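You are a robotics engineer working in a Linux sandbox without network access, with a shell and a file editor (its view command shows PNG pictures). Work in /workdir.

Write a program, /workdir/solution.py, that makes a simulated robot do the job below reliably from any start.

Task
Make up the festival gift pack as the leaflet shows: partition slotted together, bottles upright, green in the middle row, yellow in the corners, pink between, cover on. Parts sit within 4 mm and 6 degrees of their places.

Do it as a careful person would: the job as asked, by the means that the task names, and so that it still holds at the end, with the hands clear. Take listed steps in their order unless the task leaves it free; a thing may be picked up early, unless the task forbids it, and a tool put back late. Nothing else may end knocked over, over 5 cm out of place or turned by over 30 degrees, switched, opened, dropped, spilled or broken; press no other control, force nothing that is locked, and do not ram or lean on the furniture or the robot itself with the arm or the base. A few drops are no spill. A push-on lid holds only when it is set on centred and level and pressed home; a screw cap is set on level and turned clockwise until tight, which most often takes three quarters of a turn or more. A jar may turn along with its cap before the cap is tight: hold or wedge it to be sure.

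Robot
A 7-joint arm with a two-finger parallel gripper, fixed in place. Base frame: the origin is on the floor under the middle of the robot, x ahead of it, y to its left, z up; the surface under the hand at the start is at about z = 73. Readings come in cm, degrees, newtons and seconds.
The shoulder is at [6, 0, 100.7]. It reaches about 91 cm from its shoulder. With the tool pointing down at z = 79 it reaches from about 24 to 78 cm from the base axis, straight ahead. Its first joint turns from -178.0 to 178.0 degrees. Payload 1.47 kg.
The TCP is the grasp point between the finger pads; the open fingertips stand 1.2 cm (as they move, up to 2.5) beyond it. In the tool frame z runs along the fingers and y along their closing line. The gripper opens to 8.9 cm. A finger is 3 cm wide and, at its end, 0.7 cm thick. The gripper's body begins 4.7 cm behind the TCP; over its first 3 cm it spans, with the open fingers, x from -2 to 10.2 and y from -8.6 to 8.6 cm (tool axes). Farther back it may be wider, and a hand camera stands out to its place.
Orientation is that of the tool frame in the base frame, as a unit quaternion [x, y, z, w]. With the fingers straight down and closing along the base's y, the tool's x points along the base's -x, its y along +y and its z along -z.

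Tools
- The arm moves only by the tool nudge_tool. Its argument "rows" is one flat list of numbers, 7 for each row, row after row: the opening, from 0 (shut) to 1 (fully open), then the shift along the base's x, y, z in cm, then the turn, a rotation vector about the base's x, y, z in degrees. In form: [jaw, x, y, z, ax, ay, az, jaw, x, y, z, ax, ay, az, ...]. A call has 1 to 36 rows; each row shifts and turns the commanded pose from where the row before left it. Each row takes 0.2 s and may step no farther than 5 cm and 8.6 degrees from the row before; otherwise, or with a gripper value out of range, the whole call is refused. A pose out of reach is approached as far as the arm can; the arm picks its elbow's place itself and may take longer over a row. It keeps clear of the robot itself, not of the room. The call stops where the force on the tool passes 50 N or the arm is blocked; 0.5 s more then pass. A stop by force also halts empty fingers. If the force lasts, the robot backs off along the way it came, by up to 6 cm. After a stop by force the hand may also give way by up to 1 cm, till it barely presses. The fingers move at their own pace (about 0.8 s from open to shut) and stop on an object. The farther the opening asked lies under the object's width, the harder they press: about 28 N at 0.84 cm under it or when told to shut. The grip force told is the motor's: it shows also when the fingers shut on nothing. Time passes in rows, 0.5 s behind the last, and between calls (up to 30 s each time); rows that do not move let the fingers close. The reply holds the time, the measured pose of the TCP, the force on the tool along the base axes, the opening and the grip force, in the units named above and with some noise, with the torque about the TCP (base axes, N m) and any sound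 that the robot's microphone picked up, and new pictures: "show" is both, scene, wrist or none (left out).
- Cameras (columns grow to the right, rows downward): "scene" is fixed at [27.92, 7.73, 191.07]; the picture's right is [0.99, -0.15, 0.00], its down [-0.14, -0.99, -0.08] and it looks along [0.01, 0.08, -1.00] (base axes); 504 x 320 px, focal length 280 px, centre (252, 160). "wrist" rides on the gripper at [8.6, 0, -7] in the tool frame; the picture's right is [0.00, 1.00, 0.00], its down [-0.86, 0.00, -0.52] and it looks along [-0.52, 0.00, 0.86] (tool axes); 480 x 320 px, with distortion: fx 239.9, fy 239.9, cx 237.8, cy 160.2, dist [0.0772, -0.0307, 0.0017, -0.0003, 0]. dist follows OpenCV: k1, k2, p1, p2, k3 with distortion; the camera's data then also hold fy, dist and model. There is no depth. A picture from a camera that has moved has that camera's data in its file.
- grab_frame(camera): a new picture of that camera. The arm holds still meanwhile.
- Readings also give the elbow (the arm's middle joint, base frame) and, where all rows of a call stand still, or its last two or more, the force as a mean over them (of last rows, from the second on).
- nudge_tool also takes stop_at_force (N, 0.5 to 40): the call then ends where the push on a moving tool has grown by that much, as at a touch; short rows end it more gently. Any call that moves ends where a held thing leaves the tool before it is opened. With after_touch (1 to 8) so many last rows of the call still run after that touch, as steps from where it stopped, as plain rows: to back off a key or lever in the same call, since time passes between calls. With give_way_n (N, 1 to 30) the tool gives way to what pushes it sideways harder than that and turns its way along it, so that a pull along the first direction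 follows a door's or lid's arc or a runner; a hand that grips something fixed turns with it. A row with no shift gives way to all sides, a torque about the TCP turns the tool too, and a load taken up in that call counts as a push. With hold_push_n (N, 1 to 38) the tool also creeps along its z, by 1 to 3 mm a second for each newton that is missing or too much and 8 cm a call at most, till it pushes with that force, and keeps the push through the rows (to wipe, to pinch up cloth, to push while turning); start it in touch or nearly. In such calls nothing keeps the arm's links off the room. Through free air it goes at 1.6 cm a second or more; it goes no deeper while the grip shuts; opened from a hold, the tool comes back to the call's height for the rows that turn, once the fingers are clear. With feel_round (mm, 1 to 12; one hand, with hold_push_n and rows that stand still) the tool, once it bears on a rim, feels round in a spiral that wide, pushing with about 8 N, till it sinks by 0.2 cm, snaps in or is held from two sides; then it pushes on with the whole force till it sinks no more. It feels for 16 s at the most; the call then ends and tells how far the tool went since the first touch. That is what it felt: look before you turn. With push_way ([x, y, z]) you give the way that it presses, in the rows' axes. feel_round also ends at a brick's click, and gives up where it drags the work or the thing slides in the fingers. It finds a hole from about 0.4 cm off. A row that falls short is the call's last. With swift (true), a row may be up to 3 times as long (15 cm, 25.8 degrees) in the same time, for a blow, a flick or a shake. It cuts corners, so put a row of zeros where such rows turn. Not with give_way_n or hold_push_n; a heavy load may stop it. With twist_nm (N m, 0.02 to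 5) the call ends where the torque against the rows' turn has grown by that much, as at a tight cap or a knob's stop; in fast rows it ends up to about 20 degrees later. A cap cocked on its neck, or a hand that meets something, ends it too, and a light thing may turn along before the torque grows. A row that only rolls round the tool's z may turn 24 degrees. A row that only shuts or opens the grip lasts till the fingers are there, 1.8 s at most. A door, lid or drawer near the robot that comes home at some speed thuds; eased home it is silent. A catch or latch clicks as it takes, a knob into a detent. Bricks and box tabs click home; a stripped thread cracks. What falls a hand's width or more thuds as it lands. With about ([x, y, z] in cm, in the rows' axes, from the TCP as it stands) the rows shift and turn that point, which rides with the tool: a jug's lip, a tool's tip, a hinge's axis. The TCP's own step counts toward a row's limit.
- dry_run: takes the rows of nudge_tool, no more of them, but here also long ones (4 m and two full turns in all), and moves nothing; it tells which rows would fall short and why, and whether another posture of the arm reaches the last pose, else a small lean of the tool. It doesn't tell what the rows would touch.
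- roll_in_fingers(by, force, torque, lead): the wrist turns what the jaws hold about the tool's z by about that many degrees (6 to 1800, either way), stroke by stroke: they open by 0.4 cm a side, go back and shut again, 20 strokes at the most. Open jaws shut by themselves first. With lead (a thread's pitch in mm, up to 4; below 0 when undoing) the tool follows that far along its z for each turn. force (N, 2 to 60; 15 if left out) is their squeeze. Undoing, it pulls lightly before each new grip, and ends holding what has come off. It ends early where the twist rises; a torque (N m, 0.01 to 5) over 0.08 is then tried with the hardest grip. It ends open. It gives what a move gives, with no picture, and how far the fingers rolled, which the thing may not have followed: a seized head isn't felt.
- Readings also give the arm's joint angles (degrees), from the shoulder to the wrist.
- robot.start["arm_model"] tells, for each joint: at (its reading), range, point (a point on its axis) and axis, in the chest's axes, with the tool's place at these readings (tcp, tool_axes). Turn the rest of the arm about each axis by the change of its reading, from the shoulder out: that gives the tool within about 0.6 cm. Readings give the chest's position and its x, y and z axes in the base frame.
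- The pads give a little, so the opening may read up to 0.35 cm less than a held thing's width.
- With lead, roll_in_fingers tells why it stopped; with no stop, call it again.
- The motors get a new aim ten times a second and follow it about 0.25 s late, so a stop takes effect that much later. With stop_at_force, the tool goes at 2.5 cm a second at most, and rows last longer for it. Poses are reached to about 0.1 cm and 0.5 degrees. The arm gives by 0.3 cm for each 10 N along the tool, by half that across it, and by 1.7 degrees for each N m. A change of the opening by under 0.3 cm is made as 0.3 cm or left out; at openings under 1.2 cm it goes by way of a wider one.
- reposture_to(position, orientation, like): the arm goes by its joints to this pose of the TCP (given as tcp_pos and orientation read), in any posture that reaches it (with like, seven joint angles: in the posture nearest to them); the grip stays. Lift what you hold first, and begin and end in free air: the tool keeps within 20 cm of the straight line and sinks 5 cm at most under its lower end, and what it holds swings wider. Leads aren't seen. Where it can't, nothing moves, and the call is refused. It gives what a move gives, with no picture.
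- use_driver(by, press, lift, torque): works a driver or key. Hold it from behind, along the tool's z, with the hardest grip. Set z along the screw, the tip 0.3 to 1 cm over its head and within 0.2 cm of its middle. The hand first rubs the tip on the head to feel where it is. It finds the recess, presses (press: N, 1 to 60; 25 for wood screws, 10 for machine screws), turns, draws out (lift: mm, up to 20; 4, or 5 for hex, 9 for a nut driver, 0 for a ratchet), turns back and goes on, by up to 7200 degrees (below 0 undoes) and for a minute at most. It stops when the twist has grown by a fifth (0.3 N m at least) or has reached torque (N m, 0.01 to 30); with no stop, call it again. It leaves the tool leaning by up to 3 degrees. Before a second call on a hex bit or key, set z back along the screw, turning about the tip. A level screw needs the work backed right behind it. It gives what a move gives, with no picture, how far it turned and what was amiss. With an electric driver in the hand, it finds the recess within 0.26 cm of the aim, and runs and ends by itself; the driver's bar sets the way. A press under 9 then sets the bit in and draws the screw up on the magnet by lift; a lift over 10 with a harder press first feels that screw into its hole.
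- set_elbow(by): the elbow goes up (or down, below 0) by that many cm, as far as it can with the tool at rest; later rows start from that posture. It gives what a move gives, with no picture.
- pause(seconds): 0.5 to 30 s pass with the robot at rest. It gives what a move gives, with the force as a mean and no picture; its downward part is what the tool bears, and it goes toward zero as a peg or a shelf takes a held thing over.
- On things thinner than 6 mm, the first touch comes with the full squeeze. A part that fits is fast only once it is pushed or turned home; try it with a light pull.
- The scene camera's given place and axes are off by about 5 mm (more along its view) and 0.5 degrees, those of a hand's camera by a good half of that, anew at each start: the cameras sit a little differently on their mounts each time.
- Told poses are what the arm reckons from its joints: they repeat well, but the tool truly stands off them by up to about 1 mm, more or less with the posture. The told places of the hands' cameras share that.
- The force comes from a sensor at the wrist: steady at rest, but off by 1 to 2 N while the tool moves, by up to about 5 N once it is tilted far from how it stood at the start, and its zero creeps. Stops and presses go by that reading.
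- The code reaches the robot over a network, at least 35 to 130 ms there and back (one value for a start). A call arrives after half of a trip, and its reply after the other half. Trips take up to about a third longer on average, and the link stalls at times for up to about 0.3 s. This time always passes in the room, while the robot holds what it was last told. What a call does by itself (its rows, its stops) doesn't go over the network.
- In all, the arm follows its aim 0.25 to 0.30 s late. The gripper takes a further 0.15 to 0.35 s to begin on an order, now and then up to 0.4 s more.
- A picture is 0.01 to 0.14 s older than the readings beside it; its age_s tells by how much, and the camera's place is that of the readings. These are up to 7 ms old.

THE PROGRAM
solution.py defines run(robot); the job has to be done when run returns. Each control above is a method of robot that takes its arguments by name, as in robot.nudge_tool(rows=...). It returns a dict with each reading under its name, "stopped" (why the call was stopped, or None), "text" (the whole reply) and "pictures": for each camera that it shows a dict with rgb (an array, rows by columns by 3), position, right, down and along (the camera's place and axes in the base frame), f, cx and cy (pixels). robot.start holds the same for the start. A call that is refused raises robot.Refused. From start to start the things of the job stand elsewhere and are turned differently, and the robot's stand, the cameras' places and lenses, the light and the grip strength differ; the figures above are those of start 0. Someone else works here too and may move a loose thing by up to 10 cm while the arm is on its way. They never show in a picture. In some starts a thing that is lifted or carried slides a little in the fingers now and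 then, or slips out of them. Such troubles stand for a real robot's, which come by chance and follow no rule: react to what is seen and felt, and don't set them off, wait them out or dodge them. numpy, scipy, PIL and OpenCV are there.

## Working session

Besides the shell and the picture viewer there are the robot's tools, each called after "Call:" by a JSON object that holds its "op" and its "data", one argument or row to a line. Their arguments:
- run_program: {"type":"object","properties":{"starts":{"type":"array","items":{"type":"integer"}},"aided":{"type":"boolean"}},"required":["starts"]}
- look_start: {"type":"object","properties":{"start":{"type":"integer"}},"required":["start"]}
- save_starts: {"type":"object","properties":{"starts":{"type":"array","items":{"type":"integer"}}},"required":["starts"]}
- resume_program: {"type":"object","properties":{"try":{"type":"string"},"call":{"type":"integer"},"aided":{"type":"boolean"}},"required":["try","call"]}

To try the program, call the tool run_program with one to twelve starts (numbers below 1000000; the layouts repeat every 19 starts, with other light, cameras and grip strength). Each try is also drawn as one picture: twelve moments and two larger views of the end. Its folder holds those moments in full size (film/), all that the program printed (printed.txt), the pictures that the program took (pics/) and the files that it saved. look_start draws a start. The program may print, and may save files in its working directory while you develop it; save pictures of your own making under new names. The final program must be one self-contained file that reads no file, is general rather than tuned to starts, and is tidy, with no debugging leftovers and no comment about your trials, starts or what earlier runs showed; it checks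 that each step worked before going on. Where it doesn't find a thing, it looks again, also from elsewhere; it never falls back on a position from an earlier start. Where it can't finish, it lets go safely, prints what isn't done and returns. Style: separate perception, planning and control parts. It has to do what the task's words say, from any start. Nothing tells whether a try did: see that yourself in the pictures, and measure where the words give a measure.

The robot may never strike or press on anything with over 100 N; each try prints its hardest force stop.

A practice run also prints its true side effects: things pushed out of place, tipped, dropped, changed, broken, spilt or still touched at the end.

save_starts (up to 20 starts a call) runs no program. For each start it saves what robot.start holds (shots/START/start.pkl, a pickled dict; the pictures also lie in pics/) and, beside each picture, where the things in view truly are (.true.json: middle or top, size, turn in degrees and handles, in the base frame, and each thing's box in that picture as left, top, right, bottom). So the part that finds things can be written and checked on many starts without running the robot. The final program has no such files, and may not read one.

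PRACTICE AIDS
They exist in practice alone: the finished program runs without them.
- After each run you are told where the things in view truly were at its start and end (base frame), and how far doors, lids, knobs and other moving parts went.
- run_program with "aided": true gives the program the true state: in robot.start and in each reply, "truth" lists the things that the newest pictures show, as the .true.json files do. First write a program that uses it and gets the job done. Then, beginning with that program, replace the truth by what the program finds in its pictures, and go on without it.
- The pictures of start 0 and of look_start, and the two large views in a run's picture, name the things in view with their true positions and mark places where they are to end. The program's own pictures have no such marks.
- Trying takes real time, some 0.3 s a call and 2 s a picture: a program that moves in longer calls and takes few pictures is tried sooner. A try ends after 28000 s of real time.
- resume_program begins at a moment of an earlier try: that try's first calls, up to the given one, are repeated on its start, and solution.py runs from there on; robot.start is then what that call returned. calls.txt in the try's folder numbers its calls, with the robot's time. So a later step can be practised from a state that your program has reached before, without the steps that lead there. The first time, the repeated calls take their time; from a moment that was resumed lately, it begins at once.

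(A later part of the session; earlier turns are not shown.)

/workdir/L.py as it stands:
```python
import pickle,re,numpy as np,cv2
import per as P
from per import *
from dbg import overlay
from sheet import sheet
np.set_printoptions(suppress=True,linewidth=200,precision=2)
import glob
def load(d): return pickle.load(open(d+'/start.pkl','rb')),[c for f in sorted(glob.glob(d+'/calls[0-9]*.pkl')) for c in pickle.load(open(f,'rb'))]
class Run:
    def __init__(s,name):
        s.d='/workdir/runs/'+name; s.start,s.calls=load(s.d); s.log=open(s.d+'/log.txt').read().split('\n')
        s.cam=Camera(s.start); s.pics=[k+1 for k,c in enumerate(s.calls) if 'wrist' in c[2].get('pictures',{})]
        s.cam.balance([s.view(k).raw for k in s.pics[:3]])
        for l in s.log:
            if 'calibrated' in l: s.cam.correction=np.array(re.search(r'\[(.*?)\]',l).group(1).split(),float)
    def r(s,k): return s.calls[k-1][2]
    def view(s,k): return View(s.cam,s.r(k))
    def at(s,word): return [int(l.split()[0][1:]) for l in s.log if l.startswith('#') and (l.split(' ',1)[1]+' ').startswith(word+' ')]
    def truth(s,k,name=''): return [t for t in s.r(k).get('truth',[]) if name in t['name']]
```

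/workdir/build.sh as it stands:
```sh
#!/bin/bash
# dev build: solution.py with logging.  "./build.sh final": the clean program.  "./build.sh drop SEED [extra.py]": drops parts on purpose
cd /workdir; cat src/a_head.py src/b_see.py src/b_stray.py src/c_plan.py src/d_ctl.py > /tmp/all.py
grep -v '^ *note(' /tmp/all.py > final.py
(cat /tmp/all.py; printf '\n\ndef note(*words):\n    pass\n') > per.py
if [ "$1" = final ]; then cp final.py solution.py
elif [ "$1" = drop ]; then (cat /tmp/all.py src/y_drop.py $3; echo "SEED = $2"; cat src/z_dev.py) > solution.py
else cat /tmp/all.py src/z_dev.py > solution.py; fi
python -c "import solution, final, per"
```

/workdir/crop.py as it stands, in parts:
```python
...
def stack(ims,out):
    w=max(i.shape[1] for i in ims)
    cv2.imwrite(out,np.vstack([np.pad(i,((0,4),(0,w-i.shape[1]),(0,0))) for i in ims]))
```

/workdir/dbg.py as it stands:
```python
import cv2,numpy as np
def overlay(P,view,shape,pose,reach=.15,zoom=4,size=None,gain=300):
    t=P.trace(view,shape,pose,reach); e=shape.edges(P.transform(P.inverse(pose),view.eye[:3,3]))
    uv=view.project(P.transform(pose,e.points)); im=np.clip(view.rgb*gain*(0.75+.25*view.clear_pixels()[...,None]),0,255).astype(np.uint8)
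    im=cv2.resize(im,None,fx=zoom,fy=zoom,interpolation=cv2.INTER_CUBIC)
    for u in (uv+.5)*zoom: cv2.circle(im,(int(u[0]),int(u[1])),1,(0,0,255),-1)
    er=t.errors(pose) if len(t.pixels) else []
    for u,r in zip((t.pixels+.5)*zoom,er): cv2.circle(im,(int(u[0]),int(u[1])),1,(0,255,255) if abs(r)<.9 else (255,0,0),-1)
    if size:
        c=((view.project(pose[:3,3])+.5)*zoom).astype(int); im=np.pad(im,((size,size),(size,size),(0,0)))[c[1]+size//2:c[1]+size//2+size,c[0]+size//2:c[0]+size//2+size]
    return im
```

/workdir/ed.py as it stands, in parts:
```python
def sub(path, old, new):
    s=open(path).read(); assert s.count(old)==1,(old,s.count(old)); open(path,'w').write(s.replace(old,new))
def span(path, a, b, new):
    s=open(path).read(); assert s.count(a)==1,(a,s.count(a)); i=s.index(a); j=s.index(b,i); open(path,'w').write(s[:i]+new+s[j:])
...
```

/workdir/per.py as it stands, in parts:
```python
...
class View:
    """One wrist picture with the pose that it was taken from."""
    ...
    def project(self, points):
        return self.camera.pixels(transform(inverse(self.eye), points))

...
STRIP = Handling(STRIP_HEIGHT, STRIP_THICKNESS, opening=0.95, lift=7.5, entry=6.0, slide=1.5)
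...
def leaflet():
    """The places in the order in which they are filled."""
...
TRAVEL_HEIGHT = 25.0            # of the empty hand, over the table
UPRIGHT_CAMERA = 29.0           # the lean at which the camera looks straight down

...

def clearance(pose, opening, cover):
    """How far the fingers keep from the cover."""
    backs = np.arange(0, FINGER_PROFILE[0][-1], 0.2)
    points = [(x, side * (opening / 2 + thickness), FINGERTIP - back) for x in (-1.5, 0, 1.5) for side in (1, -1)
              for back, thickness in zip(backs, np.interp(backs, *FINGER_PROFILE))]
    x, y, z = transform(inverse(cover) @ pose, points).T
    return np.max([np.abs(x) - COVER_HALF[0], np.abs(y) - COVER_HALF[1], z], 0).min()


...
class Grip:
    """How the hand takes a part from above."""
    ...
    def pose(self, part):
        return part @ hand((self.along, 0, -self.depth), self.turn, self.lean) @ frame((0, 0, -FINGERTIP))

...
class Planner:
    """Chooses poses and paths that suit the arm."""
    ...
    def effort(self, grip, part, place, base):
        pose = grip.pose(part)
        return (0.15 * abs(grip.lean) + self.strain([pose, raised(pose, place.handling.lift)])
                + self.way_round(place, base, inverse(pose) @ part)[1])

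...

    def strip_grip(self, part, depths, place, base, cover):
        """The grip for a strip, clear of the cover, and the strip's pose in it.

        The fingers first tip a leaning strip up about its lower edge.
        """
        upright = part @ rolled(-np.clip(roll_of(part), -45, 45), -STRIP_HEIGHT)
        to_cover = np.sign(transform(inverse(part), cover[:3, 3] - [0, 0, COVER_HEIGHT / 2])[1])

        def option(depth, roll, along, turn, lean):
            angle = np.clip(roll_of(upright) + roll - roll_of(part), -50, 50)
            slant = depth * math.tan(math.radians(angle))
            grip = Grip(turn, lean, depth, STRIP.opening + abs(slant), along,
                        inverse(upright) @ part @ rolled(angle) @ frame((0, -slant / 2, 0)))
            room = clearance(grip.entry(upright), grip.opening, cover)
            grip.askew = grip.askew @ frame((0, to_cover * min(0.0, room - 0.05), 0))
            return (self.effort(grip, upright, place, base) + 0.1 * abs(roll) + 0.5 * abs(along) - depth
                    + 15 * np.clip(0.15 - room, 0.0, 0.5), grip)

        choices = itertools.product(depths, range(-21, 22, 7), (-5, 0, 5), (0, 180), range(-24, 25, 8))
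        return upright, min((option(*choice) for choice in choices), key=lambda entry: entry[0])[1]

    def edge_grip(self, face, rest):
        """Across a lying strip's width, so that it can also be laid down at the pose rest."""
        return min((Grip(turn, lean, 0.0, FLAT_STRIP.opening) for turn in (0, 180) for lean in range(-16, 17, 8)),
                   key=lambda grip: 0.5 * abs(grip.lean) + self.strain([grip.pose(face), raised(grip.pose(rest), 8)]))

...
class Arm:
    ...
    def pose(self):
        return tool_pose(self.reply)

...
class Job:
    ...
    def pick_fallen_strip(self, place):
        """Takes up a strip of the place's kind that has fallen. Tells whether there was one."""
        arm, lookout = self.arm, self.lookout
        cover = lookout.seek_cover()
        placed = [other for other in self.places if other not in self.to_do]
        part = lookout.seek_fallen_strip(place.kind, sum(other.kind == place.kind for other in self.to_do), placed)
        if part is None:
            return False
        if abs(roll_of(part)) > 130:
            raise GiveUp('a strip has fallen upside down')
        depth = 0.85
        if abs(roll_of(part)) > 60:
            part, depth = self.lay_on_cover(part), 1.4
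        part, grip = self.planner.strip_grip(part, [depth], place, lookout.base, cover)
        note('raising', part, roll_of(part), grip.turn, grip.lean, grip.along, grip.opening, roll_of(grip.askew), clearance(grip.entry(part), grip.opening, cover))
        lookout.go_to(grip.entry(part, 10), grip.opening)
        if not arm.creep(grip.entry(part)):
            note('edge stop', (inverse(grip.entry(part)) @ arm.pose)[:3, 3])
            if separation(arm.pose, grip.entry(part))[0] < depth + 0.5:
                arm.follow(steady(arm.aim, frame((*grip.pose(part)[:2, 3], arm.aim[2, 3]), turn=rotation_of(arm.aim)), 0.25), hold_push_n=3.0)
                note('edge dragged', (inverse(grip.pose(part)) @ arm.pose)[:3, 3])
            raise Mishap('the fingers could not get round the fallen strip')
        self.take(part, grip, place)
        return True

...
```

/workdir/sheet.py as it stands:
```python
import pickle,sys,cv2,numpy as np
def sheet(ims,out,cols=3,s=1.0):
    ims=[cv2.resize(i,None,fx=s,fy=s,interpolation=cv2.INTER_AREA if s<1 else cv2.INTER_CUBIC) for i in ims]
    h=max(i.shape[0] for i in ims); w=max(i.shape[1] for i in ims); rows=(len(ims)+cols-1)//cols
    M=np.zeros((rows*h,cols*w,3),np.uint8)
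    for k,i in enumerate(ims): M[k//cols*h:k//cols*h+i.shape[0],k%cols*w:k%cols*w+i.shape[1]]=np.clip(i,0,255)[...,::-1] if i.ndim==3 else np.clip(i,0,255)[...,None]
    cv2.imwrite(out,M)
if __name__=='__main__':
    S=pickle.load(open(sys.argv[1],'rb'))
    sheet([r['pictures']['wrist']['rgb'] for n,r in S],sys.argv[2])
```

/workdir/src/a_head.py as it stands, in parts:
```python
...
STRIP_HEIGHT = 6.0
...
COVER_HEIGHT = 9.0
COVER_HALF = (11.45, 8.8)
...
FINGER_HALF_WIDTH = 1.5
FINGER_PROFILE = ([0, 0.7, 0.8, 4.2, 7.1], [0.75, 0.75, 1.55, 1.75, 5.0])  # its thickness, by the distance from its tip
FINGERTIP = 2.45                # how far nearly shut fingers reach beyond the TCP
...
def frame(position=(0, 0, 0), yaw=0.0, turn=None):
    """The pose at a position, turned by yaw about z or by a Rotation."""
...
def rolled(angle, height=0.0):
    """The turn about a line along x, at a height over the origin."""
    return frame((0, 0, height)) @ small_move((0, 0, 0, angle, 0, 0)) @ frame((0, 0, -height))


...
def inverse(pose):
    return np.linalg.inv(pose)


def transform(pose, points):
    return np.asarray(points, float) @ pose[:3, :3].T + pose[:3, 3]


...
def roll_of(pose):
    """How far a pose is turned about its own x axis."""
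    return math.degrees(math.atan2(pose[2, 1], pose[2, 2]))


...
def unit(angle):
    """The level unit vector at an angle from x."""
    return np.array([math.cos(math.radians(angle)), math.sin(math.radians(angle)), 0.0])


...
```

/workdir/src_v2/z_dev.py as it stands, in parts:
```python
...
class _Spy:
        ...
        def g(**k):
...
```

```bash
cd /workdir && cat src/b_see.py
```

```text
# =============================================================================
# Perception: the wrist camera
# =============================================================================
def tool_pose(reply):
    return frame(reply['tcp_pos'], turn=Rotation.from_quat(reply['orientation']))


def camera_axes(picture):
    return Rotation.from_matrix(np.column_stack([picture[k] for k in ('right', 'down', 'along')]))


def past_bottles(eye, points, bottles):
    """Which lines of sight miss all of the bottles."""
    depths = np.linspace(0, BOTTLE_HEIGHT, 14)
    radii = np.interp(depths, *BOTTLE_PROFILE) + 0.2
    rays = points - eye
    clear = np.ones(len(points), bool)
    for bottle in bottles:
        axis = transform(bottle, np.outer(-depths, [0, 0, 1]))
        share = (axis[:, 2, None] - eye[2]) / np.minimum(rays[:, 2], -0.01)
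        miss = np.linalg.norm(eye[:2] + share[..., None] * rays[:, :2] - axis[:, None, :2], axis=2)
        clear &= ~((miss < radii[:, None]) & (share > 0) & (share < 1.02)).any(0)
    return clear


def past_ribbon(eye, points, cover):
    """Which lines of sight miss the ribbon and the knob on the cover's top."""
    eye, points = transform(inverse(cover), eye), transform(inverse(cover), points)
    hits = np.abs(eye[:2] + (points - eye)[:, :2] * eye[2] / np.maximum(eye[2] - points[:, 2:], 0.01))
    return (hits.min(1) > RIBBON_HALF_WIDTH + 0.15) & (np.hypot(*hits.T) > KNOB_RADIUS + 1.0)


class Camera:
    """The wrist camera: its lens, its seat on the hand and its colour balance."""

    def __init__(self, reply):
        picture = reply['pictures']['wrist']
        self.height, self.width = picture['rgb'].shape[:2]
        self.focal = np.array([picture['f'], picture.get('fy', picture['f'])], float)
        self.centre = np.array([picture['cx'], picture['cy']], float) - 0.5
        self.distortion = np.array(picture.get('dist', np.zeros(5)), float)
        self.told_mount = inverse(tool_pose(reply)) @ frame(picture['position'], turn=camera_axes(picture))
        self.correction = np.zeros(6)
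        self.gain = np.ones(3)
        self.balance([picture['rgb']])

    @property
    def mount(self):
        return self.told_mount @ small_move(self.correction)

    def balance(self, images):
        """Sets the gains so that the room's greys come out as an even 0.5."""
        pixels = np.vstack([cv2.blur(image, (5, 5))[::4, ::4].reshape(-1, 3) for image in images]).astype(float)
        pixels = pixels[pixels.sum(1) >= np.median(pixels.sum(1))] + 1
        tint = np.log(pixels / pixels.mean(1, keepdims=True))
        off_grey = np.abs(tint - np.median(tint, 0)).sum(1)
        self.gain = 0.5 / np.median(pixels[off_grey <= np.median(off_grey)], 0)

    def pixels(self, points):
        """Where points, given in the camera's frame, fall in the picture."""
        depth = np.maximum(points[..., 2], 1e-3)
        x, y = np.clip(points[..., 0] / depth, -1.4, 1.4), np.clip(points[..., 1] / depth, -1.1, 1.1)
        k1, k2, p1, p2, k3 = self.distortion
        r2 = x * x + y * y
        radial = 1 + r2 * (k1 + r2 * (k2 + r2 * k3))
        bent = np.stack([x * radial + 2 * p1 * x * y + p2 * (r2 + 2 * x * x),
                         y * radial + p1 * (r2 + 2 * y * y) + 2 * p2 * x * y], -1)
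        return bent * self.focal + self.centre


class View:
    """One wrist picture with the pose that it was taken from."""

    def __init__(self, camera, reply):
        picture = reply['pictures']['wrist']
        self.camera = camera
        self.raw = picture['rgb']
        self.gap = reply['finger_gap']
        self.tool = frame(reply['tcp_pos'], turn=camera_axes(picture) * rotation_of(camera.told_mount).inv())
        self.bottles = []       # poses of the bottles that may be in the line of sight
        self.cover = None       # pose of the cover, if the view goes through it

    @property
    def rgb(self):
        return (self.raw * self.camera.gain).astype(np.float32)

    @property
    def eye(self):
        return self.tool @ self.camera.mount

    def project(self, points):
        return self.camera.pixels(transform(inverse(self.eye), points))

    def rays(self, pixels):
        """The lines of sight through pixels, in the base's axes."""
        camera = self.camera
        flat = cv2.undistortPoints(((pixels - camera.centre) / camera.focal).reshape(-1, 1, 2), np.eye(3), camera.distortion)
        return np.insert(flat.reshape(pixels.shape), 2, 1, axis=-1) @ self.eye[:3, :3].T

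    def clear_pixels(self):
        """The mask of the pixels that show the room and not the fingers."""
        mask = np.zeros(self.raw.shape[:2], np.uint8)
        mask[2:-2, 2:-2] = 1
        inner = self.gap / 2 - 0.15
        tip = np.interp(self.gap, [4.0, FULL_GAP], [FINGERTIP, 1.2]) + 0.15
        to_camera = inverse(self.camera.mount)
        for side in (1, -1):
            for levels in (((tip, 1.1), (tip - 3.5, 1.7)), ((tip - 3.5, 1.9), (-5.0, 4.5))):
                corners = [(x, side * y, z) for z, thick in levels for x in (-1.7, 1.7) for y in (inner, inner + thick)]
                hull = cv2.convexHull(self.camera.pixels(transform(to_camera, corners)).astype(np.int32))
                cv2.fillConvexPoly(mask, hull, 0)
        return mask

    def sees(self, points):
        """Which points are in the picture and hidden by nothing that is known."""
        uv = self.project(points)
        seen = map_coordinates(self.clear_pixels(), [uv[:, 1], uv[:, 0]], order=0) > 0
        seen &= past_bottles(self.eye[:3, 3], points, self.bottles)
        if self.cover is not None:
            seen &= past_ribbon(self.eye[:3, 3], points, self.cover)
        return seen

    def plan(self, plane, half, step):
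        """The picture laid out on a plane's x-y rectangle, and the mask of what it covers."""
        xs, ys = (np.arange(-round(h / step), round(h / step) + 1) * step for h in half)
        grid = np.stack([*np.meshgrid(xs, ys), np.zeros((len(ys), len(xs)))], -1)
        u, v = np.moveaxis(self.project(transform(plane, grid)).astype(np.float32), -1, 0)
        image = cv2.remap(self.rgb, u, v, cv2.INTER_LINEAR, borderMode=cv2.BORDER_REPLICATE)
        return image, cv2.remap(self.clear_pixels(), u, v, cv2.INTER_NEAREST) > 0

    def footprint(self, z):
        """A level plane and half sizes that take in most of what the picture shows at a height."""
        eye = self.eye
        height = eye[2, 3] - z
        rays = np.array([[x, y, 1] for x in (-1, 1) for y in (-0.67, 0.67)]) @ eye[:3, :3].T
        plane = frame((*eye[:2, 3], z), yaw_of(self.tool))
        corners = (rays * height / np.maximum(-rays[:, 2:], 0.6)) @ plane[:3, :3]
        low, high = corners.min(0)[:2], corners.max(0)[:2]
        return plane @ frame((*(low + high) / 2, 0)), (high - low) / 2


# =============================================================================
# Perception: fitting a part's outline to the edges in the pictures
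# =============================================================================
def brightness(rgb):
    return rgb.mean(-1)


def goldness(rgb):
    return rgb[..., 1] - rgb[..., 2]


def yellowness(rgb):
    return (rgb[..., 0] + rgb[..., 1]) / 2 - rgb[..., 2]


@dataclass
class Edges:
    """Points on a part's outline, with the outward normal and the tangent at each."""
    points: np.ndarray
    normals: np.ndarray
    tangents: np.ndarray

    @staticmethod
    def level(rows):
        points, normals = (np.array(column, float) for column in zip(*rows))
        return Edges(points, normals, np.cross(normals, [0, 0, 1]))

    def only(self, chosen):
        return Edges(self.points[chosen], self.normals[chosen], self.tangents[chosen])


@dataclass
class BaseShape:
    """Both outlines of the gold lip, as far as the packed bottles leave them in sight."""
    bottles: list

    @staticmethod
    def feature(rgb):
        return goldness(rgb)

    def edges(self, eye):
        rows = []
        for side in range(4):
            out, along = unit(90 * side), unit(90 * side + 90)
            half, length = LIP_HALF[side % 2], LIP_HALF[1 - side % 2]
            section = LIP_SECTION + [half, 0]
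            slopes = (section[:, 0] - eye @ out) / (eye[2] - section[:, 1])
            for (reach, z), sign in ((section[slopes.argmax()], 1), (section[slopes.argmin()], -1)):
                for t in np.arange(-length + 0.7, length - 0.6, 0.5):
                    at_rib = side % 2 == 0 and abs(abs(t) - PITCH / 2) < 1.3
                    if not (at_rib and sign < 0):
                        rows.append((out * reach + along * t + [0, 0, z], out * sign))
        edges = Edges.level(rows)
        return edges.only(past_bottles(eye, edges.points, self.bottles))


class CoverShape:
    """The ribbon's cross on the cover's top."""

    @staticmethod
    def feature(rgb):
        return yellowness(rgb)

    @staticmethod
    def edges(eye):
        rows = []
        for arm in range(4):
            out, across = unit(90 * arm), unit(90 * arm + 90)
            for t in np.arange(3.0, COVER_HALF[arm % 2] - 0.4, 0.4):
                rows += [(out * t + across * side * RIBBON_HALF_WIDTH, across * side) for side in (1, -1)]
            if eye @ out < COVER_HALF[arm % 2] - 1.0:
                rows += [(out * COVER_HALF[arm % 2] + across * t, out) for t in (-0.6, -0.2, 0.2, 0.6)]
        return Edges.level(rows)


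@dataclass
class StripShape:
    """The bright upper edge of a strip."""
    kind: str

    @staticmethod
    def feature(rgb):
        return brightness(rgb)

    def edges(self, eye):
        rows = []
        for start, end in STRIP_TOPS[self.kind]:
            for x in np.arange(start + 0.3, end - 0.2, 0.4):
                rows += [((x, side * STRIP_THICKNESS / 2, 0), (0, side, 0)) for side in (1, -1)]
            for y in (-0.05, 0, 0.05):
                rows += [((start, y, 0), (-1, 0, 0)), ((end, y, 0), (1, 0, 0))]
        return Edges.level(rows)


@dataclass
class CapShape:
    """The rim of a cap's top, or those of several caps."""
    centres: tuple = ((0, 0, 0),)

    @staticmethod
    def feature(rgb):
        return rgb

    def edges(self, eye):
        return Edges.level([(centre + CAP_RADIUS * unit(angle) - [0, 0, CAP_ROUNDING], unit(angle))
                            for centre in self.centres for angle in range(0, 360, 6)])


@dataclass
class Trace:
    """Where a picture shows the edges that a pose predicts."""
    view: View
    sought: Edges               # in the part's frame
    found: Edges
    pixels: np.ndarray
    across: np.ndarray          # unit normals in the picture

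    def errors(self, pose):
        return ((self.view.project(transform(pose, self.found.points)) - self.pixels) * self.across).sum(1)


def sample(image, uv):
    """A grey or colour image's values between its pixels."""
    if image.ndim == 3:
        return np.stack([sample(channel, uv) for channel in np.moveaxis(image, -1, 0)], -1)
    return map_coordinates(image, [uv[..., 1], uv[..., 0]], order=1, mode='nearest')


def trace(view, shape, pose, reach):
    """Seeks, within reach of each outline point, where the shape's feature falls off or its own colour ends."""
    eye = view.eye[:3, 3]
    edges = shape.edges(transform(inverse(pose), eye))
    edges = edges.only(view.sees(transform(pose, edges.points)))
    points = edges.points
    if not len(points):
        return Trace(view, edges, edges, np.zeros((0, 2)), np.zeros((0, 2)))
    uv, ahead, outside = (view.project(transform(pose, points + 0.05 * d)) for d in (0, edges.tangents, edges.normals))
    across = (ahead - uv)[:, ::-1] * [1, -1]
    across *= np.sign(((outside - uv) * across).sum(1))[:, None] / (np.linalg.norm(across, axis=1)[:, None] + 1e-9)
    limit = np.maximum(1.5, reach * view.camera.focal[0] / np.linalg.norm(transform(pose, points) - eye, axis=1))
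    steps = np.arange(-limit.max() - 2.5, limit.max() + 2.6, 0.25)
    line = uv[:, None] + steps[None, :, None] * across[:, None]
    feature = shape.feature(view.rgb)
    beside = across[:, None, ::-1] * [0.7, -0.7]
    profile = np.mean([sample(feature, line + k * beside) for k in (-1, 0, 1)], 0)
    if profile.ndim == 3:
        inside = profile[:, :4].mean(1, keepdims=True)
        change = np.linalg.norm(profile - inside, axis=2) / (np.linalg.norm(inside, axis=2) + 0.05)
        profile = -0.5 * np.tanh(change / 0.5)
    fall = -4 * gaussian_filter1d(profile, 2.5, axis=1, order=1)
    best = np.where(np.abs(steps) <= limit[:, None], fall, -1).argmax(1)
    before, peak, after = (fall[np.arange(len(best)), best + k] for k in (-1, 0, 1))
    found = (peak > 0.008) & (peak >= before) & (peak >= after)
    offset = steps[best] + 0.125 * (before - after) / np.minimum(before - 2 * peak + after, -1e-9)
    return Trace(view, edges, edges.only(found), (uv + offset[:, None] * across)[found], across[found])


@dataclass
class Fit:
    """A fitted pose and how well the pictures bear it out."""
    pose: np.ndarray
    support: float              # the share of the outline in sight that lies on an edge, in x or y, whichever is worse
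    matches: int
    doubt: np.ndarray           # the standard error of each of the six coordinates

    def holds(self, support=0.55, matches=25):
        return self.support > support and self.matches > matches


def fit(views, shape, pose, slack, reaches=(0.6, 0.3, 0.15)):
    """Moves a pose onto the edges; slack tells how free each of its own six coordinates is."""
    slack = np.array(slack, float)
    free = slack > 0
    move = np.zeros(6)

    def moved(values):
        move[free] = values
        return pose @ small_move(move)

    def errors(values):
        return np.hstack([t.errors(moved(values)) for t in traces] + [0.3 * values / slack[free]])

    values = np.zeros(free.sum())
    for reach in reaches:
        traces = [trace(view, shape, moved(values), reach) for view in views]
        result = least_squares(errors, values, loss='cauchy', f_scale=max(0.5, 2.5 * reach), x_scale=slack[free])
        values = result.x
    matched = np.vstack([t.found.normals for t in traces])[np.abs(result.fun[:-len(values)]) < 0.9, :2]
    sought = np.vstack([t.sought.normals for t in traces])[:, :2]
    support = ((matched ** 2).sum(0) + 1) / ((sought ** 2).sum(0) + 1)
    doubt = np.zeros(6)
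    doubt[free] = 0.5 * np.sqrt(np.diag(np.linalg.inv(result.jac.T @ result.jac + np.diag(0.25 / slack[free] ** 2))))
    return Fit(moved(values), support[free[:2]].min(), len(matched), doubt)


def calibrate(camera, views, base):
    """Finds the camera's true seat, and the base's pose, from views all round the empty base."""
    shape = BaseShape([])

    def apply(values):
        camera.correction = values[:6]
        return base @ frame(values[6:9], values[9])

    def errors(values):
        pose = apply(values)
        return np.hstack([t.errors(pose) for t in traces] + [0.75 * values[:6]])

    values = np.r_[camera.correction, np.zeros(4)]
    own = [fit([view], shape, base, (1, 1, 1, 0.5, 0.5, 2), (1.0, 0.5, 0.25)) for view in views]
    traces = [trace(view, shape, f.pose, 0.15) for view, f in zip(views, own) if f.support > 0.5]
    for scale in (3.0, 0.5):
        values = least_squares(errors, values, loss='cauchy', f_scale=scale).x
    return fit(views, shape, apply(values), (1, 1, 1, 0, 0, 2), (0.15,))


# =============================================================================
# Perception: finding the parts
# =============================================================================
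def top_hat(image, size):
    """What stands out as narrower than size pixels."""
    kernel = cv2.getStructuringElement(cv2.MORPH_ELLIPSE, (int(size) | 1, int(size) | 1))
    return cv2.morphologyEx(image, cv2.MORPH_TOPHAT, kernel)


def stencil(pattern, radius, step, yaw):
    """A matched filter, turned by yaw, for a pattern that gives (weight, region) pairs over x and y."""
    ticks = np.arange(-round(radius / step), round(radius / step) + 1) * step
    u, v = np.meshgrid(ticks, ticks)
    c, s = unit(yaw)[:2]
    return sum(weight * region / region.sum() for weight, region in pattern(c * u + s * v, c * v - s * u))


def match(image, plane, step, pattern, radius, yaws, count=1, spacing=3.0):
    """The best places of a pattern in a plan, as (score, pose), best first."""
    scores = np.array([cv2.filter2D(image, -1, stencil(pattern, radius, step, yaw), borderType=cv2.BORDER_CONSTANT)
                       for yaw in yaws])
    best, turn = scores.max(0), scores.argmax(0)
    return [(score, plane @ frame((x, y, 0), yaws[turn[row, column]]))
            for score, x, y, row, column in peaks(best, step, count, spacing)]


def peaks(score, step, count, spacing):
    """The highest points of a score map, as (score, x, y, row, column)."""
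    score, found = score.astype(np.float32), []
    for _ in range(count):
        _, value, _, (column, row) = cv2.minMaxLoc(score)
        found.append((value, (column - score.shape[1] // 2) * step, (row - score.shape[0] // 2) * step, row, column))
        cv2.circle(score, (column, row), round(spacing / step), -1.0, -1)
    return found


def lip_pattern(x, y):
    outside = np.maximum(np.abs(x) - LIP_HALF[0], np.abs(y) - LIP_HALF[1]) - 0.3
    return [(1, np.abs(outside) < 0.35), (-1, np.abs(np.abs(outside) - 1.1) < 0.3)]


def ribbon_pattern(x, y):
    x, y = np.abs(x), np.abs(y)
    off = np.minimum(x, y)
    within = (x < COVER_HALF[0]) & (y < COVER_HALF[1])
    beyond = ~within & (x < COVER_HALF[0] + 2.5) & (y < COVER_HALF[1] + 2.5) & (off < RIBBON_HALF_WIDTH)
    return [(1, within & (off < RIBBON_HALF_WIDTH)), (-0.8, within & (off > 1.4) & (off < 2.4)), (-0.2, beyond)]


def rack_pattern(x, y):
    off = np.abs(wrap(y, STRIP_SPACING))
    within = (np.abs(x) < 7.5) & (np.abs(y) < 2.5 * STRIP_SPACING)
    return [(1, within & (off < 0.25)), (-1, within & (off > 0.55))]


def strip_pattern(kind):
    end = STRIP_TOPS[kind][-1][1]

    def pattern(x, y):
        on_top = np.any([(x > low) & (x < high) for low, high in STRIP_TOPS[kind]], 0)
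        on_line = np.abs(y) < STRIP_THICKNESS / 2
        beside = on_top & (np.abs(np.abs(y) - 0.5) < 0.15)
        past = [(-0.6, on_line & (side * x > end + 0.3) & (side * x < end + 2.0)) for side in (1, -1)]
        return [(1, on_line & on_top), (-1, beside)] + past
    return pattern


def find_base(view, z, yaw=0.0, bottles=()):
    """The base anywhere in a view, its lip at about height z and its ends nearest to yaw, or None."""
    step = 0.3
    plane, half = view.footprint(z)
    image, known = view.plan(plane, half, step)
    red, green, blue = np.moveaxis(cv2.GaussianBlur(image, (0, 0), 1.0), -1, 0)
    maroon = cv2.dilate(((red > 1.35 * green) & (blue > 0.85 * green)).astype(np.uint8), np.ones((7, 7), np.uint8))
    lip = np.clip(top_hat(goldness(image), 1.6 / step) / 0.12, 0, 1) * maroon * known
    for score, pose in match(lip, plane, step, lip_pattern, 15.0, np.arange(0, 180, 3.0), count=2):
        if score > 0.12:
            found = fit([view], BaseShape(bottles), nearest_way_round(pose, yaw), (1, 1, 0.5, 0, 0, 3), (0.8, 0.4, 0.15))
            if found.holds(matches=50) and found.doubt[:2].max() < 0.05:
                return found
    return None


def find_cover(view, z):
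    """The cover anywhere in a view, its top at about height z, or None."""
    step = 0.3
    plane, half = view.footprint(z)
    image, known = view.plan(plane, half, step)
    ribbon = np.clip(top_hat(goldness(image), 4.0 / step) / 0.15, 0, 1) * known
    for score, pose in match(ribbon, plane, step, ribbon_pattern, 14.5, np.arange(0, 180, 3.0), count=2):
        if score > 0.25:
            fits = [fit([view], CoverShape, pose @ frame(yaw=turn), (1, 1, 0.5, 0, 0, 3), (0.8, 0.4, 0.15))
                    for turn in (0, 90)]
            found = max(fits, key=lambda f: f.support)
            if found.holds(0.65, 70):
                return found
    return None


def strip_ridges(image, known, step):
    """How much each point of a plan looks like the narrow tan edge of a strip."""
    red, green, blue = np.moveaxis(cv2.GaussianBlur(image, (0, 0), 0.1 / step), -1, 0)
    tan = (red > 1.12 * blue) & (green > 1.03 * blue) & (red > green) & (red < 1.5 * green)
    grey = (red < 1.1 * blue) & (red > 0.25)
    return np.clip(top_hat(brightness(image) * np.where(grey, 0.5, 1).astype(np.float32), 0.9 / step) / 0.12, 0, 1) * tan * known


def find_rack(view, z):
    """The pose of the middle of the row of strips in a view, as (score, pose), or None."""
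    step = 0.2
    plane, half = view.footprint(z)
    ridges = strip_ridges(*view.plan(plane, half, step), step)
    (score, pose), = match(ridges, plane, step, rack_pattern, 9.6, np.arange(0, 180, 3.0))
    return (score, pose) if score > 0.5 else None


def find_strips(view, near, half, turn):
    """The standing strips round a pose, turned from it by up to turn, as (kind, pose)."""
    step = 0.1
    ridges = strip_ridges(*view.plan(near, np.add(half, 12.5), step), step)
    yaws = np.arange(-turn, turn + 0.1, 1.5)
    guesses = [(score, kind, pose) for kind in STRIP_TOPS
               for score, pose in match(ridges, near, step, strip_pattern(kind), 12.5, yaws, count=12, spacing=1.5)]
    strips = []
    for score, kind, pose in sorted(guesses, key=lambda guess: -guess[0]):
        offsets = [transform(inverse(other), pose[:3, 3]) for _, other in strips]
        if score > 0.3 and not any(abs(y) < 0.9 and abs(x) < 15 for x, y, _ in offsets):
            strips.append((kind, pose))
    return strips


def colour_masks(rgb):
    """Where an image has each of the bottles' colours, in the order of COLOURS."""
    red, green, blue = np.moveaxis(rgb, -1, 0)
    return np.array([(green > 1.2 * red) & (green > 1.1 * blue),
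                     (red > 1.3 * green) & (blue > 1.1 * green),
                     (green > 1.85 * blue) & (red > green) & (red < 1.5 * green)]) & (rgb.max(-1) > 0.12)


def cap_scores(view, plane, half, step):
    """For each point of a plan, how well a plain disc of a cap's size fits there: a map for each colour."""
    image, known = view.plan(plane, half, step)
    image = cv2.GaussianBlur(image, (0, 0), 0.08 / step)
    size = round(1.4 / step) | 1
    middle = cv2.blur(image, (size, size))
    level = np.linalg.norm(middle, axis=-1) + 0.05

    def difference(offset):
        shift = np.float32([[1, 0, -offset[0] / step], [0, 1, -offset[1] / step]])
        there = cv2.warpAffine(image, shift, known.shape[::-1], borderMode=cv2.BORDER_REPLICATE)
        return np.linalg.norm(there - middle, axis=-1) / level

    def evidence(out):
        inside, outside = difference(out * (CAP_RADIUS - 0.42)), difference(out * (CAP_RADIUS + 0.33))
        return np.clip(outside / 0.15, 0, 1) - np.clip(inside / 0.2 - 0.4, 0, 1)

    whole = cv2.erode(known.astype(np.uint8), np.ones((2 * size, 2 * size), np.uint8))
    return np.mean([evidence(unit(angle)) for angle in range(0, 360, 20)], 0) * whole * colour_masks(middle)


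def find_caps(views, plane, half):
    """The caps near a plane's height, as (colour, Fit). Of several views, at least two have to show each."""
    step = 0.15
    maps = [cap_scores(view, plane, half, step) for view in views]
    slack = (1, 1, 0.5 if len(views) > 1 else 0, 0, 0, 0)
    caps = []
    for colour, scores in zip(COLOURS, zip(*maps)):
        widened = [(cv2.dilate(score, np.ones((5, 5), np.uint8)) + score) / 2 for score in scores]
        for score, x, y, _, _ in peaks(np.sort(widened, 0)[-2:].min(0), step, 8, 2.5):
            if score > 0.6:
                found = fit(views, CapShape(), plane @ frame((x, y, 0)), slack, (0.3, 0.15))
                if found.holds():
                    caps.append((colour, found))
    return caps


def fit_cap(views, guess):
    """The best fit of one cap, from starts all round a guess."""
    starts = [guess] + [shifted(guess, 0.5 * unit(angle)) for angle in range(0, 360, 60)]
    return max((fit(views, CapShape(), start, (0.5, 0.5, 0.5, 0, 0, 0), (0.4, 0.2, 0.1)) for start in starts),
               key=lambda found: found.support)


def colour_at(view, pose):
    """Which of the bottles' colours a view shows at a pose, or None."""
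    masks = colour_masks(view.plan(pose, (0.6, 0.6), 0.15)[0].mean((0, 1)))
    return COLOURS[masks.argmax()] if masks.any() else None
```

```bash
cd /workdir && cat ed.py && cat > e5.py <<'EOF'
from ed import *
sub(A, "FINGER_PROFILE = ([0, 0.7, 0.8, 4.2, 7.1], [0.75, 0.75, 1.55, 1.75, 5.0])", "FINGER_PROFILE = ([0, 0.7, 0.8, 4.2, 7.1], [0.75, 0.75, 1.5, 1.6, 5.0])")
span(C, "def clearance(pose, opening, cover):", "@dataclass\nclass Grip:", '''def lack_of_room(pose, opening, cover):
    """How far the fingers would have to move sideways to keep off the cover's walls."""
    backs = np.arange(0, FINGER_PROFILE[0][-1], 0.2)
    points = [(x, side * (opening / 2 + thickness), FINGERTIP - back) for x in (-1.5, 0, 1.5) for side in (1, -1)
              for back, thickness in zip(backs, np.interp(backs, *FINGER_PROFILE))]
    x, y, z = transform(inverse(cover) @ pose, points).T
    return np.max(0.08 + np.minimum(COVER_HALF[0] - np.abs(x), COVER_HALF[1] - np.abs(y)), initial=0.0, where=z < 0.05)


''')
span(C, "    def strip_grip(self, part, depths, place, base, cover):", "    def edge_grip(", '''    def strip_grip(self, part, depths, place, base, cover):
        """The grip for a strip, and the strip's pose in it.

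        The open fingers come in clear of the cover, tip the strip upright and push it off as far as they need room.
        """
        upright = part @ rolled(-np.clip(roll_of(part), -45, 45), -STRIP_HEIGHT)
        away = -np.sign(transform(inverse(part), cover[:3, 3] - [0, 0, COVER_HEIGHT / 2])[1])

        def option(depth, roll, along, turn, lean):
            angle = np.clip(roll_of(upright) + roll - roll_of(part), -50, 50)
            slant = depth * math.tan(math.radians(angle))
            grip = Grip(turn, lean, depth, STRIP.opening + abs(slant), along)
            entry = part @ rolled(angle) @ frame((0, -slant / 2, 0))
            lack_in, lack_up = (lack_of_room(grip.pose(pose), grip.opening, cover) for pose in (entry, upright))
            goal = upright @ frame((0, away * lack_up, 0))
            grip.askew = inverse(goal) @ entry @ frame((0, away * lack_in, 0))
            return (self.effort(grip, goal, place, base) + 0.1 * abs(roll) + 0.5 * abs(along) - depth
                    + 3 * lack_up + 15 * np.clip(lack_in - 0.17, 0.0, 0.8), goal, grip)

        choices = itertools.product(depths, range(-21, 22, 7), (-5, 0, 5), (0, 180), range(-24, 25, 8))
        return min((option(*choice) for choice in choices), key=lambda entry: entry[0])[1:]

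''')
sub(D, "clearance(grip.entry(part), grip.opening, cover))", "lack_of_room(grip.entry(part), grip.opening, cover))")
EOF
python e5.py && ./build.sh && cat > t52.py <<'EOF'
from L import *
import time
R=Run('021_start8'); pl=Planner(R.start,R.cam)
cover=frame((61.3,47.9,82.8),78.3); n=unit(-11.7)
print('gap roll | turn lean depth opening along | goal in part frame | entry in part frame, roll')
for gap,roll,z,depths in ((2.0,0,79.8,(1.7,1.15)),(1.9,0,79.8,(1.7,1.15)),(1.65,0,79.8,(1.7,1.15)),(2.35,0,79.8,(1.7,1.15)),(4.3,0,79.8,(1.7,1.15)),(3.9,0,79.8,(1.7,1.15)),(1.8,30,80.6,[.85]),(1.8,-30,80.6,[.85]),(0.15,20,81.2,[.85]),(0.15,-20,81.2,[.85]),(0.15,-20,79.5,[.85]),(2,3,80.9,[.85]),(-2.2+4.4,-90,82.95,[1.4])):
    t=time.time()
    part=frame(cover[:3,3]-(8.8+gap)*n+[0,0,z-82.8],78.3)@rolled(roll); u,g=pl.strip_grip(part,depths,leaflet()[0],frame((56.9,15.6,79),-16),cover)
    e=inverse(part)@u@g.askew
    print(gap,roll,'|',g.turn,g.lean,g.depth,round(g.opening,2),g.along,'|',(inverse(part)@u)[:3,3],'|',e[:3,3],round(roll_of(e)), 'cover y', transform(inverse(part),cover[:3,3])[1].round(1))
EOF
python t52.py
```

```text
def sub(path, old, new):
    s=open(path).read(); assert s.count(old)==1,(old,s.count(old)); open(path,'w').write(s.replace(old,new))
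def span(path, a, b, new):
    s=open(path).read(); assert s.count(a)==1,(a,s.count(a)); i=s.index(a); j=s.index(b,i); open(path,'w').write(s[:i]+new+s[j:])
A='src/a_head.py'; B='src/b_see.py'; C='src/c_plan.py'; D='src/d_ctl.py'
gap roll | turn lean depth opening along | goal in part frame | entry in part frame, roll
2.0 0 | 180 0 1.15 0.95 0 | [0.   0.16 0.  ] | [0.   0.16 0.  ] 0 cover y -10.8
1.9 0 | 180 0 1.15 1.09 0 | [-0.    0.33  0.  ] | [ 0.    0.25 -0.03] -7 cover y -10.7
1.65 0 | 180 0 1.15 1.09 0 | [0.   0.58 0.  ] | [ 0.    0.5  -0.06] -7 cover y -10.5
2.35 0 | 180 0 1.15 0.95 0 | [0. 0. 0.] | [0. 0. 0.] 0 cover y -11.1
4.3 0 | 180 0 1.7 0.95 0 | [0. 0. 0.] | [0. 0. 0.] 0 cover y -13.1
3.9 0 | 180 0 1.7 0.95 0 | [0. 0. 0.] | [ 0. -0.  0.] 0 cover y -12.7
1.8 30 | 180 0 0.85 1.59 0 | [ 0.   3.  -0.8] | [ 0.    0.45 -0.34] -37 cover y -8.1
1.8 -30 | 180 8 0.85 1.08 0 | [ 0.   -0.08  0.88] | [0.   0.27 0.04] 9 cover y -10.3
0.15 20 | 180 8 0.85 1.26 0 | [ 0.    2.1  -0.38] | [-0.    1.99 -0.72] -20 cover y -7.9
0.15 -20 | 180 8 0.85 1.26 0 | [-0.    1.85  1.06] | [-0.    1.99  0.72] 20 cover y -9.0
0.15 -20 | 180 0 0.85 1.26 0 | [0.   1.89 1.07] | [-0.    2.02  0.74] 20 cover y -9.5
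2 3 | 180 8 0.85 0.99 0 | [ 0.    0.31 -0.01] | [ 0.    0.14 -0.01] -3 cover y -10.7
2.2 -90 | 180 0 1.4 2.35 0 | [ 0.   -4.24 -1.76] | [ 0.   -0.49 -0.49] 45 cover y 0.2
```

```bash
cd /workdir && cat L.py && cat > t53.py <<'EOF'
from L import *
R=Run('022_start2')
ims=[]
for k,(n,a,r) in enumerate(R.calls):
    if r.get('pictures') and 'wrist' in r['pictures'] and (r['finger_gap']<1.2):
        v=View(R.cam,r); step=0.015
        ys=np.arange(-5,5,step); zs=np.arange(-6,3,step)
        Y,Z=np.meshgrid(ys,zs)
        P=np.stack([np.full_like(Y,1.5),Y,Z],-1)
        uv=v.project(transform(v.tool,P)).astype(np.float32)
        im=cv2.remap(v.raw,uv[...,0],uv[...,1],cv2.INTER_CUBIC)
        im=(255*(im/255.)**0.6).astype(np.uint8)
        for y in range(-4,5): cv2.line(im,(int((y+5)/step),0),(int((y+5)/step),len(zs)),(255,0,0) if y else (0,255,0),1)
        for z in range(-5,3): cv2.line(im,(0,int((z+6)/step)),(len(ys),int((z+6)/step)),(255,0,0) if z else (0,255,0),1)
        ims.append(im); print(k,r['finger_gap'])
        if len(ims)==2: break
cv2.imwrite('v/a.png',np.hstack(ims)[...,::-1])
EOF
python t53.py
```

```text
import pickle,re,numpy as np,cv2
import per as P
from per import *
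from dbg import overlay
from sheet import sheet
np.set_printoptions(suppress=True,linewidth=200,precision=2)
import glob
def load(d): return pickle.load(open(d+'/start.pkl','rb')),[c for f in sorted(glob.glob(d+'/calls[0-9]*.pkl')) for c in pickle.load(open(f,'rb'))]
class Run:
    def __init__(s,name):
        s.d='/workdir/runs/'+name; s.start,s.calls=load(s.d); s.log=open(s.d+'/log.txt').read().split('\n')
        s.cam=Camera(s.start); s.pics=[k+1 for k,c in enumerate(s.calls) if 'wrist' in c[2].get('pictures',{})]
        s.cam.balance([s.view(k).raw for k in s.pics[:3]])
        for l in s.log:
            if 'calibrated' in l: s.cam.correction=np.array(re.search(r'\[(.*?)\]',l).group(1).split(),float)
    def r(s,k): return s.calls[k-1][2]
    def view(s,k): return View(s.cam,s.r(k))
    def at(s,word): return [int(l.split()[0][1:]) for l in s.log if l.startswith('#') and (l.split(' ',1)[1]+' ').startswith(word+' ')]
    def truth(s,k,name=''): return [t for t in s.r(k).get('truth',[]) if name in t['name']]
20 0.96
44 0.87
```

View /workdir/v/a.png

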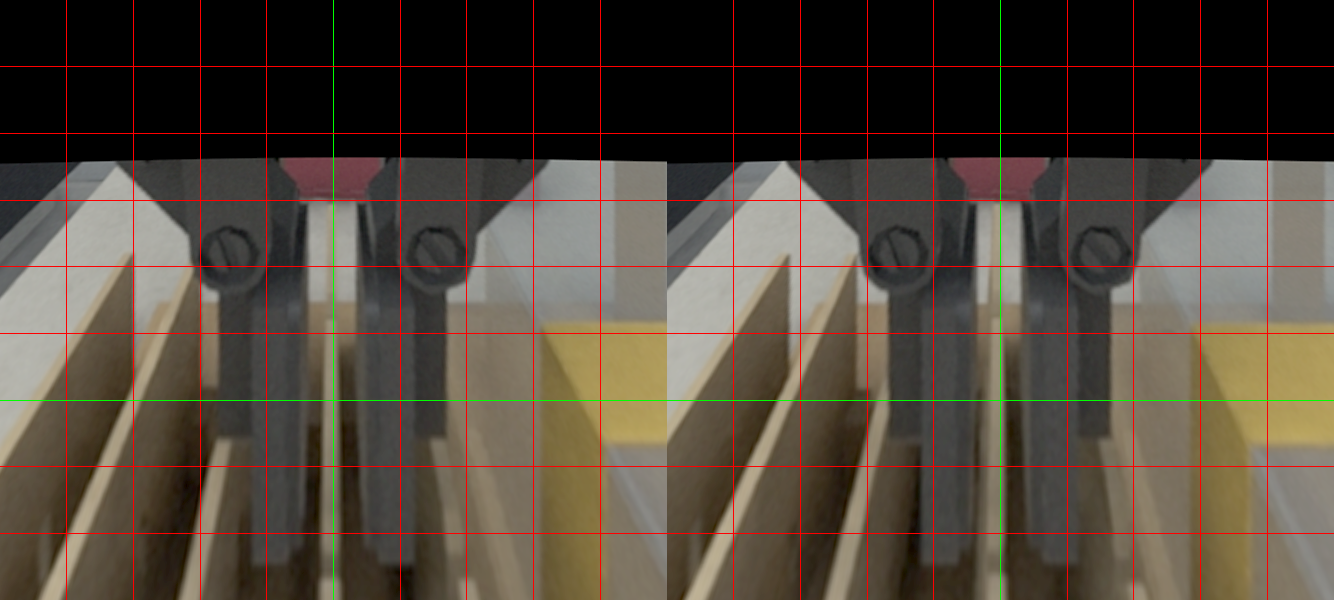

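```bash
cd /workdir && cat > e5.py <<'EOF'
from ed import *
sub(A, "FINGER_PROFILE = ([0, 0.7, 0.8, 4.2, 7.1], [0.75, 0.75, 1.5, 1.6, 5.0])", "FINGER_PROFILE = ([0, 0.85, 0.9, 3.8, 5.0, 7.1], [0.75, 0.75, 1.42, 1.42, 2.1, 5.0])")
sub(C, "backs = np.arange(0, FINGER_PROFILE[0][-1], 0.2)", "backs = np.arange(0, FINGER_PROFILE[0][-1], 0.1)")
sub(C, """            slant = depth * math.tan(math.radians(angle))
""", """            slant = STRADDLE * math.tan(math.radians(angle))
""")
sub(C, "entry = part @ rolled(angle) @ frame((0, -slant / 2, 0))", "entry = part @ rolled(angle) @ frame((0, -slant / 2, depth - STRADDLE))")
sub(C, """            lack_in, lack_up = (lack_of_room(grip.pose(pose), grip.opening, cover) for pose in (entry, upright))
""", """            lack_in, lack_up = (lack_of_room(grip.pose(pose), grip.opening, cover) for pose in (entry, upright))
""")
sub(C, "UPRIGHT_CAMERA = 29.0 ", "STRADDLE = 0.65                 # how deep the open fingers get round a strip before they tip it\nUPRIGHT_CAMERA = 29.0 ")
EOF
python e5.py && ./build.sh && python t52.py; grep -h "DROPPED\|TRUTH" runs/02[012]*/log.txt | cut -c1-200 | head -60
```

```text
gap roll | turn lean depth opening along | goal in part frame | entry in part frame, roll
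2.0 0 | 180 0 1.15 0.95 0 | [0.  0.2 0. ] | [-0.  -0.   0.5] 0 cover y -10.8
1.9 0 | 180 0 1.15 0.95 0 | [0.  0.3 0. ] | [-0.    0.08  0.5 ] 0 cover y -10.7
1.65 0 | 180 0 1.15 1.11 0 | [0.   0.63 0.  ] | [-0.    0.4   0.42] -14 cover y -10.5
2.35 0 | 180 0 1.7 0.95 0 | [0.   0.13 0.  ] | [-0.    0.    1.05] 0 cover y -11.1
4.3 0 | 180 0 1.7 0.95 0 | [0. 0. 0.] | [0.   0.   1.05] 0 cover y -13.1
3.9 0 | 180 0 1.7 0.95 0 | [0. 0. 0.] | [ 0.   -0.    1.05] 0 cover y -12.7
1.8 30 | 180 0 0.85 1.33 0 | [ 0.   3.  -0.8] | [ 0.    0.41 -0.01] -30 cover y -8.1
1.8 -30 | 180 8 0.85 1.05 0 | [ 0.   -0.21  0.81] | [0.   0.05 0.21] 9 cover y -10.3
0.15 20 | 180 8 0.85 1.19 0 | [ 0.    2.05 -0.36] | [ 0.    1.89 -0.48] -20 cover y -7.9
0.15 -20 | 180 8 0.85 1.19 0 | [-0.   1.7  1. ] | [-0.    1.76  0.85] 20 cover y -9.0
0.15 -20 | 180 0 0.85 1.19 0 | [0.  1.7 1. ] | [-0.    1.81  0.87] 20 cover y -9.5
2 3 | 180 8 0.85 0.98 0 | [ 0.    0.31 -0.01] | [0.   0.03 0.2 ] -3 cover y -10.7
2.2 -90 | 180 0 1.4 1.6 0 | [ 0.   -4.24 -1.76] | [ 0.   -0.76  0.3 ] 45 cover y 0.2
#23 DROPPED 2 (8.23 55.03 86.58)
#38 DROPPED 3 (8.30 54.93 87.69)
#53 DROPPED 7 (3.96 49.56 93.74)
#68 DROPPED 4 (4.06 49.42 88.13)
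#83 DROPPED 3 (4.11 49.53 87.64)
#24 DROPPED 12 (26.98 51.76 94.72)
#39 DROPPED 2 (6.75 70.70 87.11)
#54 DROPPED 3 (-0.09 64.63 87.68)
#69 DROPPED 2 (-0.00 64.66 86.62)
#84 DROPPED 3 (-0.10 64.67 87.64)
#26 DROPPED 19 (48.65 10.22 94.74)
#41 DROPPED 4 (42.47 31.97 88.75)
#56 DROPPED 3 (33.38 31.89 87.67)
#72 DROPPED 20 (46.04 -6.51 94.74)
#87 DROPPED 2 (35.71 31.89 86.60)
#23 DROPPED 2 (7.18 69.61 86.61)
#41 DROPPED 5 (30.54 49.96 90.97)
#57 DROPPED 26 (32.89 51.41 94.85)
#73 DROPPED 25 (34.49 46.38 94.88)
#89 DROPPED 9 (18.43 63.87 94.80)
#23 DROPPED 2 (8.84 55.32 86.72)
#38 DROPPED 4 (8.88 55.27 88.18)
#53 DROPPED 2 (3.72 50.66 86.72)
#69 DROPPED 10 (33.19 42.73 94.81)
#84 DROPPED 4 (5.42 52.24 88.17)
#24 DROPPED 10 (34.56 52.75 94.83)
#40 DROPPED 10 (37.79 50.21 95.50)
#55 DROPPED 2 (9.16 55.54 86.62)
#70 DROPPED 3 (8.84 55.43 87.66)
#85 DROPPED 3 (8.68 55.64 87.68)
#26 DROPPED 4 (39.01 36.48 91.43)
#41 DROPPED 4 (18.17 59.96 88.74)
#57 DROPPED 19 (34.90 41.99 94.73)
#72 DROPPED 2 (12.11 56.91 86.59)
#23 DROPPED 2 (47.45 46.41 86.72)
#39 DROPPED 9 (55.77 23.35 94.79)
#54 DROPPED 3 (40.69 47.88 87.81)
#77 DROPPED 2 (40.98 47.73 86.61)
#24 DROPPED 5 (21.66 45.17 94.83)
#32 TRUTH ((long  (15.80 49.40 77.20) -39.00 51) (long  (9.80 57.00 76.80) -38.00 5))
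#59 TRUTH ((long  (15.80 49.40 77.20) -39.00 51) (long  (9.80 57.00 76.80) -38.00 5))
#86 TRUTH ((long  (15.80 49.30 77.20) -39.00 51) (long  (9.80 57.00 76.80) -38.00 5))
#113 TRUTH ((long  (15.80 49.30 77.20) -39.00 51) (long  (9.80 57.00 76.80) -38.00 5))
#140 TRUTH ((long  (15.80 49.30 77.20) -39.00 51) (long  (9.80 57.00 76.80) -38.00 5))
#25 DROPPED 3 (40.28 31.89 87.66)
#33 TRUTH ((long  (40.20 32.20 77.90) -91.00 6))
#69 TRUTH ((long  (40.20 32.20 77.90) -91.00 6))
#98 TRUTH ((long  (40.20 32.20 77.90) -91.00 6))
#127 TRUTH ((long  (40.20 32.20 77.90) -91.00 6))
#156 TRUTH ((long  (40.20 32.20 77.90) -91.00 6))
#23 DROPPED 6 (14.08 60.43 91.47)
#31 TRUTH ()
#53 TRUTH ()
#86 DROPPED 6 (15.57 61.87 92.13)
#94 TRUTH ((long  (16.30 62.60 78.40) -44.00 20))
#121 TRUTH ((long  (16.30 62.60 78.40) -44.00 20))
#148 TRUTH ((long  (16.30 62.60 78.40) -44.00 20))
#175 TRUTH ((long  (16.30 62.60 78.40) -44.00 20))
#202 TRUTH ((long  (16.30 62.60 78.40) -44.00 20))
#23 DROPPED 4 (47.43 46.46 88.21)
```

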